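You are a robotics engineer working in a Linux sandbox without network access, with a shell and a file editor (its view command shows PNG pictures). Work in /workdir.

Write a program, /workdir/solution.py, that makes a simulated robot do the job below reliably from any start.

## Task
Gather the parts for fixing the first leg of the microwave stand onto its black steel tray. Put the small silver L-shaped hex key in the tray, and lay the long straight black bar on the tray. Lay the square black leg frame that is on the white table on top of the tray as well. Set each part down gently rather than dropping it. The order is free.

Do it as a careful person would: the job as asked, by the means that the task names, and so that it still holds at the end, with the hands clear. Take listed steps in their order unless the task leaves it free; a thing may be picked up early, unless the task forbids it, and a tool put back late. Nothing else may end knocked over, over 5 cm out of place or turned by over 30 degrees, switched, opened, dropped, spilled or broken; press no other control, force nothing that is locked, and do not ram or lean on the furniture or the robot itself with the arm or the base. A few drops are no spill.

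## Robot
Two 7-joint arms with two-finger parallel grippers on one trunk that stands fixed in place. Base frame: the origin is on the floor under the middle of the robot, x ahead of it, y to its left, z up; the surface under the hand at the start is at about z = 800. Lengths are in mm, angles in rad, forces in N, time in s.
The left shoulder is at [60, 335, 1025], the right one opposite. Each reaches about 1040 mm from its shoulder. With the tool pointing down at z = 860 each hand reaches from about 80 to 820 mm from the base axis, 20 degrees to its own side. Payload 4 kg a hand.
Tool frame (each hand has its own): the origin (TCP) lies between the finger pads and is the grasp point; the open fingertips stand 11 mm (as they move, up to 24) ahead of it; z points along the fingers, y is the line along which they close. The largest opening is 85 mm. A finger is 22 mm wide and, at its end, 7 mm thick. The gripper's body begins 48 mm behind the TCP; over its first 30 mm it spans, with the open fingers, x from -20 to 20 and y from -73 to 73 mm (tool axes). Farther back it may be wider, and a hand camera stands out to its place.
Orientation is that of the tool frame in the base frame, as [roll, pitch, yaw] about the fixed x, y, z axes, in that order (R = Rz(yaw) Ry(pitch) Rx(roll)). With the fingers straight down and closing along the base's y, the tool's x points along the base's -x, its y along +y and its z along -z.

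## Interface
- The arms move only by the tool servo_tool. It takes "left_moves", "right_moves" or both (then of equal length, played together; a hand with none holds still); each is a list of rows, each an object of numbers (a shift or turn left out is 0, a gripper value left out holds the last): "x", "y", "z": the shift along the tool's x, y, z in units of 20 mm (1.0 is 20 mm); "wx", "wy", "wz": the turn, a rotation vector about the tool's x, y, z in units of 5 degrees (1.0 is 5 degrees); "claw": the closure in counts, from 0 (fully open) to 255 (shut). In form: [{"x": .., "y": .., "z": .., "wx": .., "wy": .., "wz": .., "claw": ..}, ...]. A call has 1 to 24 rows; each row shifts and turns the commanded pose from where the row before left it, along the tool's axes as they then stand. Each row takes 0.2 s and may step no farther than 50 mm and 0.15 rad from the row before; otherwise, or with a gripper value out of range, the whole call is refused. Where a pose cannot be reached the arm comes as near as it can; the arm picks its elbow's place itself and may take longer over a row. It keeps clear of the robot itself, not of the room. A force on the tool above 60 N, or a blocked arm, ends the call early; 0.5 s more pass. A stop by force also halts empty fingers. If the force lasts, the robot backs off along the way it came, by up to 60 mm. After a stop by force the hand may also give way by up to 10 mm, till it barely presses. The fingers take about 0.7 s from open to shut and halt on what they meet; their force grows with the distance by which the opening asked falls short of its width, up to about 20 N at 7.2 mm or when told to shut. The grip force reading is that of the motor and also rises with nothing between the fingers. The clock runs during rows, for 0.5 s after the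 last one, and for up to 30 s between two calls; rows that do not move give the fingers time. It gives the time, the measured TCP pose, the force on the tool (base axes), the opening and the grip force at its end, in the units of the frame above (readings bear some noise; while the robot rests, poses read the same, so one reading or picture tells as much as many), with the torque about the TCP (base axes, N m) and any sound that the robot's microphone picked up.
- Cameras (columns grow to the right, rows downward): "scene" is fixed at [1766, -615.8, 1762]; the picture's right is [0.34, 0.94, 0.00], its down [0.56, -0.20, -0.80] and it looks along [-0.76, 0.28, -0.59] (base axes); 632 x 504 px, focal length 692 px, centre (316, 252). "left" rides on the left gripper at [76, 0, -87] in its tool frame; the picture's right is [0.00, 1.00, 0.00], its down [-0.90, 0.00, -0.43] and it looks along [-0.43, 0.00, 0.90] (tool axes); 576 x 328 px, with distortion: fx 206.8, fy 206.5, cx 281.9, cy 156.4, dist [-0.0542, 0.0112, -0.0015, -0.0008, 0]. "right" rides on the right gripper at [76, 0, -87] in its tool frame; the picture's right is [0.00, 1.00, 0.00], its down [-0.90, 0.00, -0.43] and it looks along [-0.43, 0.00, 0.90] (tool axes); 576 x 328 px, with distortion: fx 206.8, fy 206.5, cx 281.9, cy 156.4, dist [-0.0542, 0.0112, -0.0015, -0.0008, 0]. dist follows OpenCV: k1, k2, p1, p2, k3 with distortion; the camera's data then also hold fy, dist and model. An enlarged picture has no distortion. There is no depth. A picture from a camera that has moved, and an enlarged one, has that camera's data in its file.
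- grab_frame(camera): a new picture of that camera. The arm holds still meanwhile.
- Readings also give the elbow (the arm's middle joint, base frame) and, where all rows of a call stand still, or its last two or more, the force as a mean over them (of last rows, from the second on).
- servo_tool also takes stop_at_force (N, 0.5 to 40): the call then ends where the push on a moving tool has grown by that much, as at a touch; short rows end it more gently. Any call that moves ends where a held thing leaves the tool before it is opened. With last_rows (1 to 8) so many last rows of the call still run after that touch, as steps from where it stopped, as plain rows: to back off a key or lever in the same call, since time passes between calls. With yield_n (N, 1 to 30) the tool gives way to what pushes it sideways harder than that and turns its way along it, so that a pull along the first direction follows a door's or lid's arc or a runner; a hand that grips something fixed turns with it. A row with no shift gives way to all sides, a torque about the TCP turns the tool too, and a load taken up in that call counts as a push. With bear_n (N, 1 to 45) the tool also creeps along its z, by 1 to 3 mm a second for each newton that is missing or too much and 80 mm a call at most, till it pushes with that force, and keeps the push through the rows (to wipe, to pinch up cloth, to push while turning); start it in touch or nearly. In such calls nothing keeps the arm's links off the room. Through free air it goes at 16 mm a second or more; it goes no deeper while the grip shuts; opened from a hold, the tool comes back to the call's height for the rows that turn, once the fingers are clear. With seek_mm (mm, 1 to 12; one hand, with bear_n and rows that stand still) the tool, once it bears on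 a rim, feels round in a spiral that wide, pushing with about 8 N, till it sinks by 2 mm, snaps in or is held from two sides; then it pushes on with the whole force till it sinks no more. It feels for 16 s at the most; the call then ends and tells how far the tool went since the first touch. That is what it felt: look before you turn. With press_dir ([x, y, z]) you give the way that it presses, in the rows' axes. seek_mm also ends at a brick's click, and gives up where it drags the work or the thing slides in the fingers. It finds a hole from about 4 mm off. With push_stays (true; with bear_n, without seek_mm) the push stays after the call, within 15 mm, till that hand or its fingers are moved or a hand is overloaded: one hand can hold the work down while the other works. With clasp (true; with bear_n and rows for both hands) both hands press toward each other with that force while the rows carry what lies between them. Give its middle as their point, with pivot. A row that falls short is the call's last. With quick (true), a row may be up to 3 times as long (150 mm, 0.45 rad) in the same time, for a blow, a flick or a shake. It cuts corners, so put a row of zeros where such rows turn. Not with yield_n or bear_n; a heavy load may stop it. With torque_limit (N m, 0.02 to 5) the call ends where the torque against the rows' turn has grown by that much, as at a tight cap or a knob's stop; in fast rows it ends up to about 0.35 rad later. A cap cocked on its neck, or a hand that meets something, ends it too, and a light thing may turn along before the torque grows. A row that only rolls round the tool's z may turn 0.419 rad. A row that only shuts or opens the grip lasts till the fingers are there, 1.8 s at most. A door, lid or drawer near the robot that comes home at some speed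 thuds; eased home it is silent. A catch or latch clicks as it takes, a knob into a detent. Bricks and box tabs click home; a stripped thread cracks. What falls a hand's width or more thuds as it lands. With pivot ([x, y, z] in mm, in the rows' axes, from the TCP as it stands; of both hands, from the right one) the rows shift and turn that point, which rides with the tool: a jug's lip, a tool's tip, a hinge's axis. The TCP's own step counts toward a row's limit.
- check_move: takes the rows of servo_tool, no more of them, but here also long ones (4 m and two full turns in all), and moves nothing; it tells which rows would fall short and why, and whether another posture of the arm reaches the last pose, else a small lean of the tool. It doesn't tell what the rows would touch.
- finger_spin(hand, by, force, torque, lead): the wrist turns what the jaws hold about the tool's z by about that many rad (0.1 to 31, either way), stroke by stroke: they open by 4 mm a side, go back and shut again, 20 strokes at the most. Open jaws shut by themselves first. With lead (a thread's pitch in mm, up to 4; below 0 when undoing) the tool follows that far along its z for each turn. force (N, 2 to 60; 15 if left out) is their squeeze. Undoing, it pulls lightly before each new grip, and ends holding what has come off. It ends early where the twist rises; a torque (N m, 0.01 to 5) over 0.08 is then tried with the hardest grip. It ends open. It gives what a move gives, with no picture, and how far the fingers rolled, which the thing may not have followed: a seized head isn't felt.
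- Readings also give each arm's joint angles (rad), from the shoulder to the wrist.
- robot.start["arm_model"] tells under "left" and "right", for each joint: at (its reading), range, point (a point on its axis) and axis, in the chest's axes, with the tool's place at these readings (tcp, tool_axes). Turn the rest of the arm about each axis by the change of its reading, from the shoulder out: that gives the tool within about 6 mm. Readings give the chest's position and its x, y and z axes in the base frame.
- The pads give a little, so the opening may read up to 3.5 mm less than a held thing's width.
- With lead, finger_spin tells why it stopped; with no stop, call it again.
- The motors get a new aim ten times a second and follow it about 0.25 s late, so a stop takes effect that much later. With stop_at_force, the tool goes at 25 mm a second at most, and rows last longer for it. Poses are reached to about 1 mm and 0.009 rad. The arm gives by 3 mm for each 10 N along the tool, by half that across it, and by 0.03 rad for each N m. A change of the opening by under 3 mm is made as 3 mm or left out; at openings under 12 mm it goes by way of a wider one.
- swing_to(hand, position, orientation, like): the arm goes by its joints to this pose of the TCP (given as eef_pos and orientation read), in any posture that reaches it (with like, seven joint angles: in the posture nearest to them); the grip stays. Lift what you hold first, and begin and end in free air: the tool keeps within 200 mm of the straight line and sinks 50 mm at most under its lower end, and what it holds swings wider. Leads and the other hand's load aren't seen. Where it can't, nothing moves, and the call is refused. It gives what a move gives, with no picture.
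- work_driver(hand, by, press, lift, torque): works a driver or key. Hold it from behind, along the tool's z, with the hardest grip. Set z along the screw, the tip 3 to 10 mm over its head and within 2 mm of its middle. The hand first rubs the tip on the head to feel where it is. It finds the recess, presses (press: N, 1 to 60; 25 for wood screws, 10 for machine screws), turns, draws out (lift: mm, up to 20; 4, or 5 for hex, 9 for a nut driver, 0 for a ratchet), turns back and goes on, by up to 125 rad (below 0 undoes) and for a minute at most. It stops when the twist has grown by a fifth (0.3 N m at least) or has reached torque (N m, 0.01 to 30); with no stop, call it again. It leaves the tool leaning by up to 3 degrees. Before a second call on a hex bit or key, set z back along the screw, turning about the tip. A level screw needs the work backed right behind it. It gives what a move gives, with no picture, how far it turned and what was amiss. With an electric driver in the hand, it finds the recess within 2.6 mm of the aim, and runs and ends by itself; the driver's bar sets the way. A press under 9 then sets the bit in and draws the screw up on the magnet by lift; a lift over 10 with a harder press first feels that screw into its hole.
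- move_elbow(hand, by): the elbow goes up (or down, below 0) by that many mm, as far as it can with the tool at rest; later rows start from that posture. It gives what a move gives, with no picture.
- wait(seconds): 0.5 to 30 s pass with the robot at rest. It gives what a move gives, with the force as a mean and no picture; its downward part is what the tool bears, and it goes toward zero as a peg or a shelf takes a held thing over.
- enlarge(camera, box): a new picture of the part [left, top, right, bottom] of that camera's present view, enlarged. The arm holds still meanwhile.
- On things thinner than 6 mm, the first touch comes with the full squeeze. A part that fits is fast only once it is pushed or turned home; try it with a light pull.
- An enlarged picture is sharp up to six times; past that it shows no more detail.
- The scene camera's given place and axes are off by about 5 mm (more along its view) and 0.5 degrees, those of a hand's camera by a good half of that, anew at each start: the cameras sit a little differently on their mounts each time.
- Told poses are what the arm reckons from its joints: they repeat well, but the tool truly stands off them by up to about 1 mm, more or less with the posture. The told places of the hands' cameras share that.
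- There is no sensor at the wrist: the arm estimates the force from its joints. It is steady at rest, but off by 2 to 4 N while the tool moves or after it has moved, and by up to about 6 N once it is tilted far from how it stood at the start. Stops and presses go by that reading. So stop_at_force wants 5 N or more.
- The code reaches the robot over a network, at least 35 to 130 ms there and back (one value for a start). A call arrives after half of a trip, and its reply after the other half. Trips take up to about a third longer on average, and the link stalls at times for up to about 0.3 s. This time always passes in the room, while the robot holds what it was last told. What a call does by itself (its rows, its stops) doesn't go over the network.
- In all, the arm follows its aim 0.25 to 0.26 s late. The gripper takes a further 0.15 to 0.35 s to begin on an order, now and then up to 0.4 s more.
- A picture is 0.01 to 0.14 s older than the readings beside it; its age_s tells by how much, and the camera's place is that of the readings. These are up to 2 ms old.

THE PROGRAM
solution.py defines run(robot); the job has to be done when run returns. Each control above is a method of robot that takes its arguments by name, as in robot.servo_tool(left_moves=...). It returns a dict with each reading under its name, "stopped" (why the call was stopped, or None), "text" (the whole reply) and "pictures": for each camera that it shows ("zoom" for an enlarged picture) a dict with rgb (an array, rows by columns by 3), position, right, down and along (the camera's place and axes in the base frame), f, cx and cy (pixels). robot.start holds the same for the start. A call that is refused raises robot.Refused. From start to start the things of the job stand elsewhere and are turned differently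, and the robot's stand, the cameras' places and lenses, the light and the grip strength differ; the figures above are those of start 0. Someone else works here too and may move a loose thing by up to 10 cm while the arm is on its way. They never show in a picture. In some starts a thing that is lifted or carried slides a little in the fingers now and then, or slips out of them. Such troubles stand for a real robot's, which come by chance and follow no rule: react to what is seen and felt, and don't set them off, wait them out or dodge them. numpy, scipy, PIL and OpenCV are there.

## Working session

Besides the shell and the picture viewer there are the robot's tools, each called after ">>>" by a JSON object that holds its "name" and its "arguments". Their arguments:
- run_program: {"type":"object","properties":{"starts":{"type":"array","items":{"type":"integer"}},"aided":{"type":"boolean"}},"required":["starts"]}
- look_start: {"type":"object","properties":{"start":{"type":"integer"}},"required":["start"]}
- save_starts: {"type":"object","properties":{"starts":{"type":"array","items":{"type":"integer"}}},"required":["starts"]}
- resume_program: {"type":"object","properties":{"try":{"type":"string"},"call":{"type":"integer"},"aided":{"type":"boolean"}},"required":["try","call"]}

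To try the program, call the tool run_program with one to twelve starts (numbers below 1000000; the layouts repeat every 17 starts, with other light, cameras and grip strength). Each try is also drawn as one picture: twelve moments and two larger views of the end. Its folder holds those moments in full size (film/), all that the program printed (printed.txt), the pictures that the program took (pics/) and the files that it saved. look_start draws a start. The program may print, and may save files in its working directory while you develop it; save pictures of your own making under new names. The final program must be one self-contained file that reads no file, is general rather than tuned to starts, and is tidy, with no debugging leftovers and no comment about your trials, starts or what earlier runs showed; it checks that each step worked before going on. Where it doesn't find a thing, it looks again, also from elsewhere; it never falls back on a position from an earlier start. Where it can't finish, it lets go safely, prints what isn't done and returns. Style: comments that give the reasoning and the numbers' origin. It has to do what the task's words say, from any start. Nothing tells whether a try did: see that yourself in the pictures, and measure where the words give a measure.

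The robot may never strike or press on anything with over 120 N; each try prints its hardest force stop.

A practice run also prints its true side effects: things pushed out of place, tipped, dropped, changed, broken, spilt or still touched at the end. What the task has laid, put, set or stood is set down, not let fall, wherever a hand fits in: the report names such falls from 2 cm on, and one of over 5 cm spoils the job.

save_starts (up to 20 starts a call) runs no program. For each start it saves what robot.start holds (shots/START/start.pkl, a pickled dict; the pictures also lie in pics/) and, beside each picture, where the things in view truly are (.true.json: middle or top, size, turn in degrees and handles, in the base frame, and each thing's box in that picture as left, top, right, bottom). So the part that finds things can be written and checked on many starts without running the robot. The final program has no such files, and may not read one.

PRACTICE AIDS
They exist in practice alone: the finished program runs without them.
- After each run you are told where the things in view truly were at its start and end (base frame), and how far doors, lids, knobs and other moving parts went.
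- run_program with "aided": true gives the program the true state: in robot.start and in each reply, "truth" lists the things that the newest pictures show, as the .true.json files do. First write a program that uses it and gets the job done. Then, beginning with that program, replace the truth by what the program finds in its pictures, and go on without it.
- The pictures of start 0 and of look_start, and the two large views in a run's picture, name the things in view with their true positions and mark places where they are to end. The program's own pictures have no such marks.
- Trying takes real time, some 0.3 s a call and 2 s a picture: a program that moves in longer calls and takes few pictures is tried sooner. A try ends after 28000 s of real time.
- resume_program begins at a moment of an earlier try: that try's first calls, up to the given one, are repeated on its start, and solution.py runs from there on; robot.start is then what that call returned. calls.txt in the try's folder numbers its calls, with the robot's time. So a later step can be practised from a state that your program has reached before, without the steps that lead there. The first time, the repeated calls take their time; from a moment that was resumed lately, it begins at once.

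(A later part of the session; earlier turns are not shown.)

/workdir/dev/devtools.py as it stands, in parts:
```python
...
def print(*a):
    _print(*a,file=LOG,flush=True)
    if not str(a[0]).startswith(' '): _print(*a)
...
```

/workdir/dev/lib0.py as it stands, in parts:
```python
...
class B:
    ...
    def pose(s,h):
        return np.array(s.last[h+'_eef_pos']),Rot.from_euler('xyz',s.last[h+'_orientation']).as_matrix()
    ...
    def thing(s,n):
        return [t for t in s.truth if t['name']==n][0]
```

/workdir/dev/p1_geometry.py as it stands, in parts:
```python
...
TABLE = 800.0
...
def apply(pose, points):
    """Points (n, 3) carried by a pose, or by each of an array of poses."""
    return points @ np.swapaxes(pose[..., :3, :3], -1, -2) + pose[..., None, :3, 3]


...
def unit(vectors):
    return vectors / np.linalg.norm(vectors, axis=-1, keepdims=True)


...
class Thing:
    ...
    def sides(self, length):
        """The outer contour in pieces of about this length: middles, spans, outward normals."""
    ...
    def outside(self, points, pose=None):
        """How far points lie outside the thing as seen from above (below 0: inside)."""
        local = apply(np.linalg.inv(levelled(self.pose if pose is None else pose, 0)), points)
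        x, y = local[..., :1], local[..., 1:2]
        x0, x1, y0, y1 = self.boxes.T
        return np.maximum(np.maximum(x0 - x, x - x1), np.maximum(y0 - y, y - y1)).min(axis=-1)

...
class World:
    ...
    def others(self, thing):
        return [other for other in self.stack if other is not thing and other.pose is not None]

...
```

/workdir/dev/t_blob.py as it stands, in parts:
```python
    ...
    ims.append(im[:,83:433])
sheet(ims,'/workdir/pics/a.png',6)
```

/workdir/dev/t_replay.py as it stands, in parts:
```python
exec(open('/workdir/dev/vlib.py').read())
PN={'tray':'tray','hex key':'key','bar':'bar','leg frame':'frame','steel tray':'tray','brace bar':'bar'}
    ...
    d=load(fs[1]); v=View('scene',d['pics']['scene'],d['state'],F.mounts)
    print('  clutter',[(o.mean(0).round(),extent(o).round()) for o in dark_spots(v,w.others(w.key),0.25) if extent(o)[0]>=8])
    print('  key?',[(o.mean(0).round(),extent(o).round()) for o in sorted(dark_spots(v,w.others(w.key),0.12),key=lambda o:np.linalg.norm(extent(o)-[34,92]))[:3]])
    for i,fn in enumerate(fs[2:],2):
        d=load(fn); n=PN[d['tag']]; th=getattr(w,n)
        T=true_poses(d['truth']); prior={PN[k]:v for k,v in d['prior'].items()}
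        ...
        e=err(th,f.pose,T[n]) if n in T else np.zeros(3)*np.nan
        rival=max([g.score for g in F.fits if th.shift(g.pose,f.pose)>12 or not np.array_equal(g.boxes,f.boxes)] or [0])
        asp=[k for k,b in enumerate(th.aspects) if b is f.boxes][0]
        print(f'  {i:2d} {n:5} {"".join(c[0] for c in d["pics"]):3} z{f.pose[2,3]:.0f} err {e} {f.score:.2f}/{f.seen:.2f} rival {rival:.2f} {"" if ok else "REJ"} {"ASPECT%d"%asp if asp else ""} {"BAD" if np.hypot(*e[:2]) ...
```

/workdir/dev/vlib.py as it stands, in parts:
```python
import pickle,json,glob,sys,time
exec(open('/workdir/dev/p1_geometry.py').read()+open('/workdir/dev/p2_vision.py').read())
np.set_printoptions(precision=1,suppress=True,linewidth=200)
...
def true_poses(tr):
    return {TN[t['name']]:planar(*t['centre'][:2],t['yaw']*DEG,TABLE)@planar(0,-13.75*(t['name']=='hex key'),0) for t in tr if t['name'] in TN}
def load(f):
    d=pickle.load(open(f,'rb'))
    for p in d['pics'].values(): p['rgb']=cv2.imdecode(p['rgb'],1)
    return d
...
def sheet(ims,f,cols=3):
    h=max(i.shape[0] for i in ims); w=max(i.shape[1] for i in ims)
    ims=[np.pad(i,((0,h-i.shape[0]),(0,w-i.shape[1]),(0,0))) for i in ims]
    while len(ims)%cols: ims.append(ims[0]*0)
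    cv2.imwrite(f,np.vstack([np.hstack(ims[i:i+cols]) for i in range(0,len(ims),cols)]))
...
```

```bash
cd /workdir/dev && cat > crop.py <<'EOF'
exec(open('/workdir/dev/vlib.py').read())
ims=[]
for a in sys.argv[1:]:
    run,n=a.split(':'); d=load(f'/workdir/runs/{run}/look{int(n):02d}.pkl')
    T=true_poses(d['truth'])['key'] if d.get('truth') else d['pose']
    for c,p in d['pics'].items():
        v=View(c,p,d['state'],np.zeros(18)); u,w=v.project(T[None,:3,3])[0]; r=70/v.pixel_size(T[:3,3])
        rgb=p['rgb'] if 'dist' not in p else cv2.undistort(p['rgb'],v.lens,np.array(p['dist'],float))
        M=np.array([[r/150,0,u-r],[0,r/150,w-r]])
        im=cv2.warpAffine(rgb[...,::-1].copy(),M,(300,300),flags=cv2.WARP_INVERSE_MAP|cv2.INTER_CUBIC)
        cv2.putText(im,a[4:]+c[0],(3,14),0,0.5,(0,0,255),1); ims.append(im)
sheet(ims,'/workdir/pics/a.png',6)
EOF
python3 crop.py 009_start12:4 009_start12:5 009_start12:7 009_start4:4 009_start4:7 009_start8:4 009_start2:5 009_start9:7 009_start1:7 005_start0:11 005_start0:14 005_start0:26
```

```text
(no output)
```

View /workdir/pics/a.png

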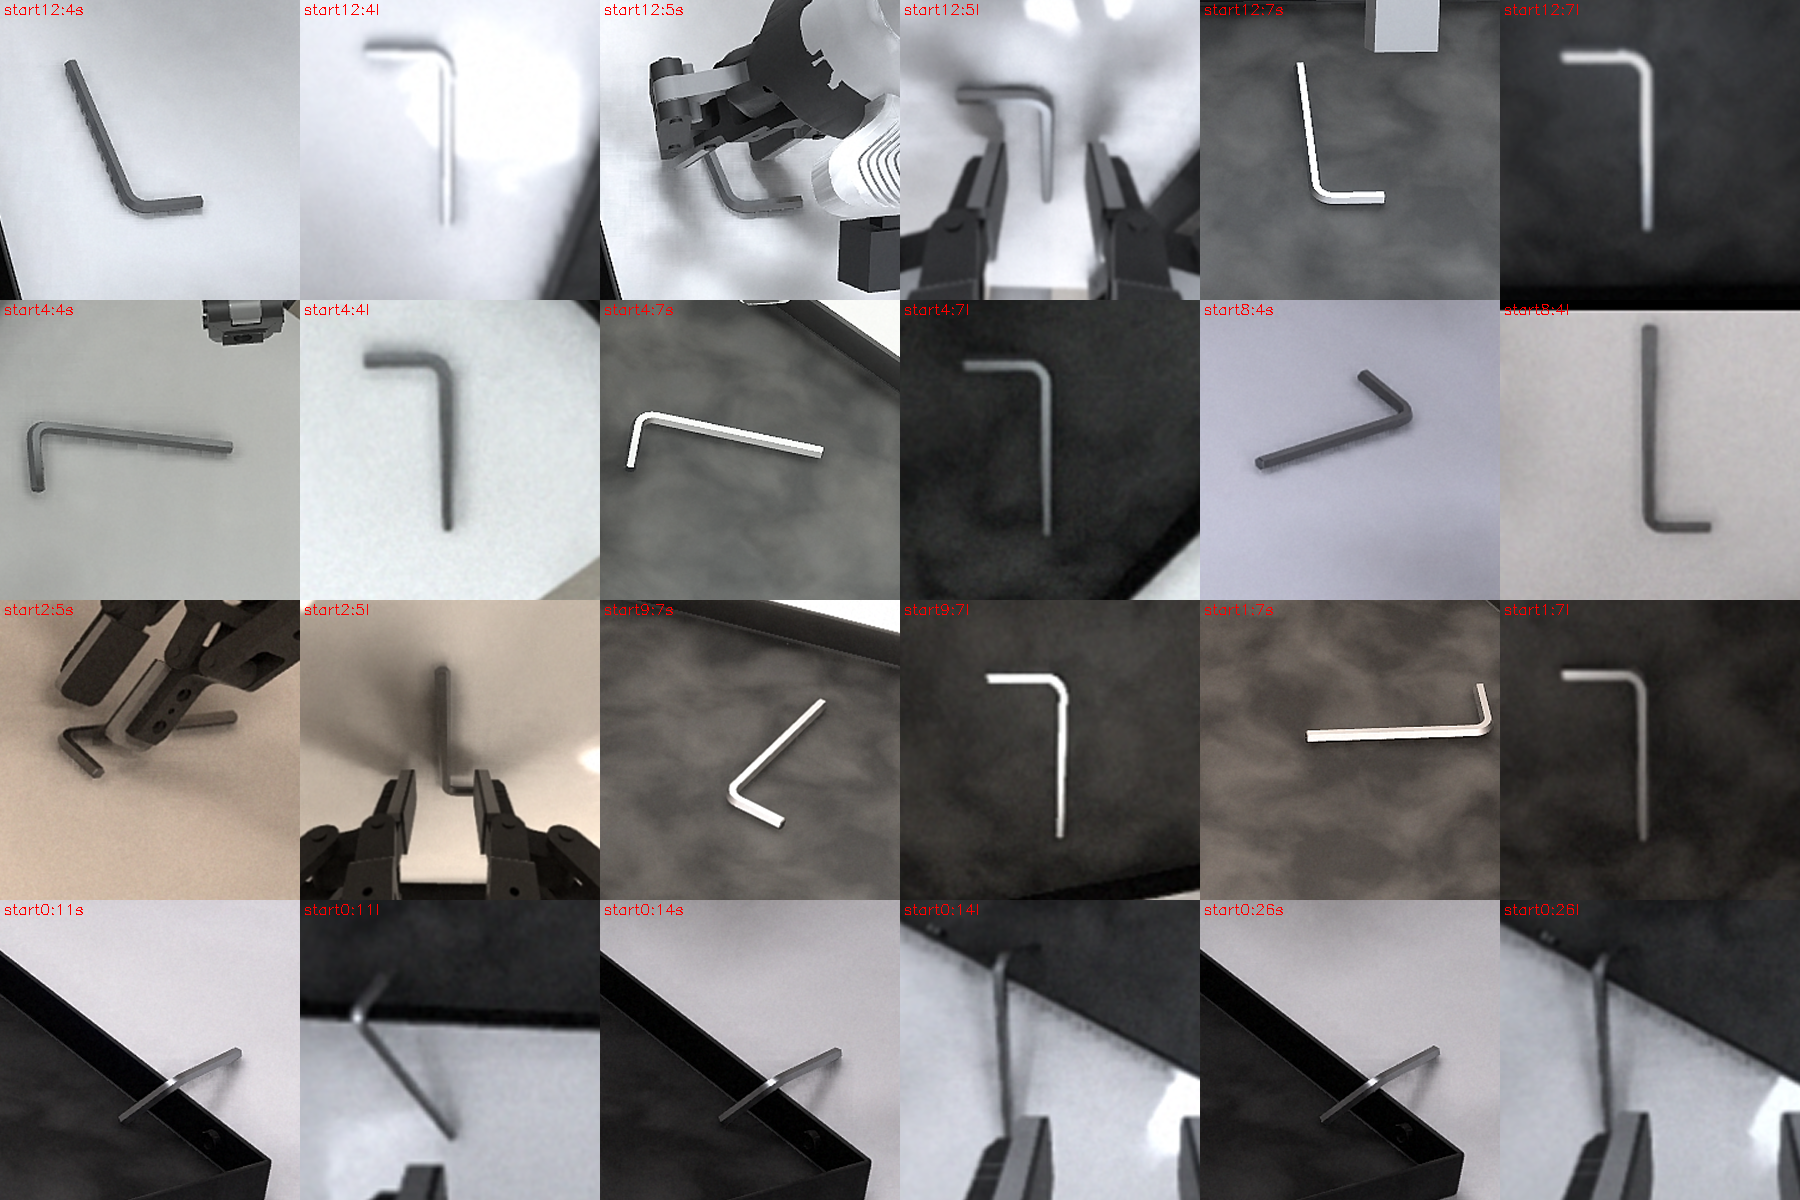

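```bash
cd /workdir/dev && python3 - <<'EOF'
s=open('p2_vision.py').read()
a=s.index('class Contour:'); b=s.index('def fit(')
s=s[:a]+'''class Contour:
    """The steps in brightness across each visible piece of a thing's edges in one view."""

    def __init__(self, thing, pose, view, hidden, tray, mounts, width):
        camera = view.camera(mounts)
        middles, spans, normals = thing.sides(min(thing.radius / 4, 30))
        length = np.linalg.norm(spans, axis=1).sum()
        # Every side shows its upper edge.  One that faces the camera is outlined by its lower
        # edge, and the upper one is a mere crease.
        facing = ((apply(np.linalg.inv(pose), camera[None, :3, 3]) - middles) * normals).sum(axis=1) > 0
        pieces = np.r_[np.arange(len(middles)), np.flatnonzero(facing)]
        upper = np.arange(len(pieces)) < len(middles)
        low, high = edge_heights(thing)
        points = apply(pose, np.c_[middles[pieces, :2], np.where(upper, high, low)])
        spans, normals = spans[pieces] @ pose[:3, :3].T, normals[pieces] @ pose[:3, :3].T
        rays = points - camera[:3, 3]
        across = unit(np.cross(spans, rays))
        across *= np.sign((across * normals).sum(axis=1, keepdims=True))

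        self.offsets = np.linspace(-width, width, 25)
        pixel = view.pixel_size(points)
        lag = np.maximum(1.3 * pixel, max(width / 12, 0.8))
        shifts = self.offsets[:, None] + np.multiply.outer(lag, [-1, 1])[:, None]
        strips = points[:, None] + np.linspace(-0.4, 0.4, 7)[:, None] * spans[:, None]
        # Axes: piece, offset, inside or outside, place along the piece.
        pixels = view.project(strips[:, None, None] + shifts[..., None, None] * across[:, None, None, None], mounts)
        shade = sample(view.shade, pixels).mean(axis=3)
        free = sample(1.0 - hidden, pixels).min(axis=(2, 3)) > 0.99

        far_side = view.project(strips - (1.5 * thing.height + 4) * across[:, None], mounts)
        far_shade = (sample(view.shade, far_side) * sample(1.0 - hidden, far_side)).mean(axis=1)
        on_bright = np.maximum(shade[:, -1, 1], far_shade) > BRIGHT
        if thing is not tray and tray.pose is not None:
            # A picture that holds little else is exposed for the tray, which then looks bright.
            on_bright &= tray.outside(points + rays * (TABLE - points[:, 2:]) / rays[:, 2:]) > 0
        seen = free[:, 8:17].all(axis=1) & ~(upper & facing[pieces] & on_bright)

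        # On the table a thing is the darker side of its edge; on the tray it can be either.
        rise = (shade[..., 1] - shade[..., 0]) * free
        self.steps = np.where(on_bright[:, None], np.maximum(rise, 0), abs(rise))[seen]
        self.on_bright = on_bright[seen]
        self.shares = np.linalg.norm(spans[seen], axis=1) / length
        self.noise = np.hypot(0.8, pixel[seen])
        # What shifts an edge across itself: the thing's x, y and yaw, and the camera's mount.
        slopes = np.zeros((len(points), len(mounts)))
        slopes[:, view.columns] = -np.c_[across @ camera[:3, :3], np.cross(rays, across) @ camera[:3, :3]]
        self.slopes = np.c_[across[:, :2], np.cross(points - pose[:3, 3], across)[:, 2], slopes][seen]

    def score(self, halfway):
        """The sum over the pieces of +1 for a clear edge, down to -1 for one plainly missing."""
        step = self.steps[:, 6:19].max(axis=1)
        return self.shares @ np.where(self.on_bright, 2 * clear(step, halfway) - 1, 1.4 * clear(step, 0.14) - 0.4)


@dataclass
class Fit:
    pose: np.ndarray
    boxes: np.ndarray
    mounts: np.ndarray
    covariance: np.ndarray
    seen: np.ndarray    # for each view, the share of the contour that is in sight
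    scores: np.ndarray  # and the evidence along it

    def support(self):
        """Evidence in the best view, 1 at most; glare or a hand can spoil the others."""
        return (self.scores / np.maximum(self.seen, 0.5)).max()


'''+s[b:]
s=s.replace("Contour(thing, pose, view, mask, mounts, width)","Contour(thing, pose, view, mask, world.tray, mounts, width)")
s=s.replace("Contour(thing, pose, view, mask, mounts, widths[-1])","Contour(thing, pose, view, mask, world.tray, mounts, widths[-1])")
s=s.replace("sum(c.shares.sum() for c in contours), sum(c.shares @ c.evidence(halfway) for c in contours))","np.array([c.shares.sum() for c in contours]), np.array([c.score(halfway) for c in contours]))")
s=s.replace("merit = found.score -","merit = found.scores.sum() -").replace("merit -= found.seen *","merit -= found.seen.sum() *")
s=s.replace("found.score < needed * max(found.seen, 0.7)","found.support() < needed").replace("found.score > 0.7 * found.seen","found.scores.sum() > 0.7 * found.seen.sum()")
open('p2_vision.py','w').write(s)
s=open('t_replay.py').read()
s=s.replace("g.score for","g.scores.sum() for").replace("{f.score:.2f}/{f.seen:.2f}","{f.support():.2f} {f.scores.sum():.2f}/{f.seen.sum():.2f}").replace("f.score<0.55*f.seen","f.support()<0.55")
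s=s.replace("    print('  clutter'","    0 and print('  clutter'").replace("    print('  key?'","    0 and print('  key?'").replace("        d=load(fn);","        if run[:3]=='005' and 15<i<44: continue\n        d=load(fn);")
open('t_replay.py','w').write(s)
EOF
cat > replay.sh <<'EOF'
(OMP_NUM_THREADS=1 python3 t_replay.py 009_start1 009_start2 009_start5 009_start8 > /tmp/a.txt 2>&1 & OMP_NUM_THREADS=1 python3 t_replay.py 009_start3 009_start4 009_start9 009_start12 005_start0 > /tmp/b.txt 2>&1; wait); cat /tmp/a.txt /tmp/b.txt | grep -E "^0|BAD|REJ|LOW|ASP|clutter|key\?|Error|line|bar .*z802" | sed 's/array//g; s/, dtype=float32//g'
EOF
bash replay.sh
```

```text
009_start1
  20 bar   sl  z802 err [0.2 0.6 0.1] 0.73 1.20/1.77 rival 1.22     0.7s
  22 bar   s   z802 err [0.2 1.  0.1] 0.77 1.15/1.50 rival 0.35     0.3s
009_start2
   3 key   s   z800 err [-6.4 -5.   0.4] 0.74 0.74/1.00 rival 0.82   BAD  2.5s
  20 bar   sl  z802 err [-2.4  0.8  0.2] 0.83 1.58/2.02 rival 1.02     0.7s
  22 bar   s   z802 err [-1.   3.8  0. ] 0.84 1.21/1.45 rival 0.89     0.3s
009_start5
   5 key   sl  z800 err [-1.2 -1.7  0.1] 0.38 0.50/1.05 rival 0.71    LOW 5.6s
  20 bar   sr  z802 err [-1.4 -2.   0.3] 0.71 1.04/1.54 rival 1.00     0.9s
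  22 bar   s   z802 err [-1.2 -3.7  0.2] 0.69 1.04/1.50 rival 0.52     0.4s
009_start8
   3 key   s   z800 err [10.8  3.   0.4] 0.73 0.73/1.00 rival 0.71   BAD  2.7s
  15 bar   sl  z802 err [ 1.1 -1.3  0.1] 0.87 1.58/2.02 rival 1.48     0.8s
  17 bar   s   z802 err [ 1.2 -1.7  0.1] 0.87 1.27/1.45 rival 0.78     0.4s
009_start3
   3 key   s   z800 err [-2.2  8.2  0.6] 0.82 0.82/1.00 rival 0.86   BAD  2.8s
  20 bar   sl  z802 err [-7.5  0.2 -0. ] 0.61 1.05/1.79 rival 1.08     0.8s
  22 bar   s   z802 err [4.7 1.7 0.1] 0.63 0.95/1.50 rival 0.35     0.3s
009_start4
   3 key   s   z800 err [-4.2 -4.5  0.2] 0.52 0.52/1.00 rival 0.55    LOW 2.8s
  15 bar   sl  z802 err [-0.6  0.9  0.1] 0.89 1.27/1.61 rival 1.13     0.8s
  17 bar   s   z802 err [-0.   1.9 -0. ] 0.87 1.30/1.50 rival 1.04     0.3s
009_start9
  20 bar   sl  z802 err [0.6 2.9 0.2] 0.78 1.53/2.01 rival 1.45     0.8s
  22 bar   s   z802 err [1.7 6.3 0.2] 0.76 1.15/1.50 rival 0.90     0.4s
009_start12
   5 key   sl  z800 err [0.9 2.  0.8] 0.41 0.60/1.30 rival 0.55    LOW 5.8s
  20 bar   sl  z802 err [-0.6 -0.6  0.4] 0.79 1.50/2.07 rival 1.28     0.8s
  22 bar   s   z802 err [ 0.2 -2.9  0.3] 0.80 1.21/1.50 rival 0.98     0.4s
005_start0
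  11 key   sl  z812 err [-2.3 22.7  0.7] 0.82 0.85/1.23 rival 1.06  ASPECT1 BAD  5.3s
  13 key   s   z814 err [-2.5 20.3  0.7] 0.64 0.43/0.68 rival 0.40   BAD  2.6s
  14 key   sl  z814 err [-2.6 20.5  0.7] 0.66 0.76/1.03 rival 0.84   BAD  5.3s
  15 key   sl  z812 err [ 0.  22.6  1.2] 0.61 0.76/1.28 rival 0.85  ASPECT1 BAD  4.9s
  48 tray  s   z800 err [-0.3  8.3  0.3] 0.81 1.12/1.39 rival -0.23   BAD  0.5s
  49 bar   sr  z802 err [3.8 4.1 0. ] 0.85 1.68/2.14 rival 1.57     0.7s
  51 bar   s   z802 err [3.1 7.5 0.1] 0.85 1.28/1.50 rival 0.73   BAD  0.3s
  58 frame s   z811 err [ 1.6 -3.5 -0. ] 0.55 0.52/0.95 rival 0.08    LOW 0.5s
  61 tray  s   z800 err [-1.2  8.   0.3] 0.78 0.77/0.99 rival 0.15   BAD  0.5s
  63 tray  s   z800 err [-1.1  8.2  0.2] 0.80 0.73/0.91 rival -0.31   BAD  0.5s
```

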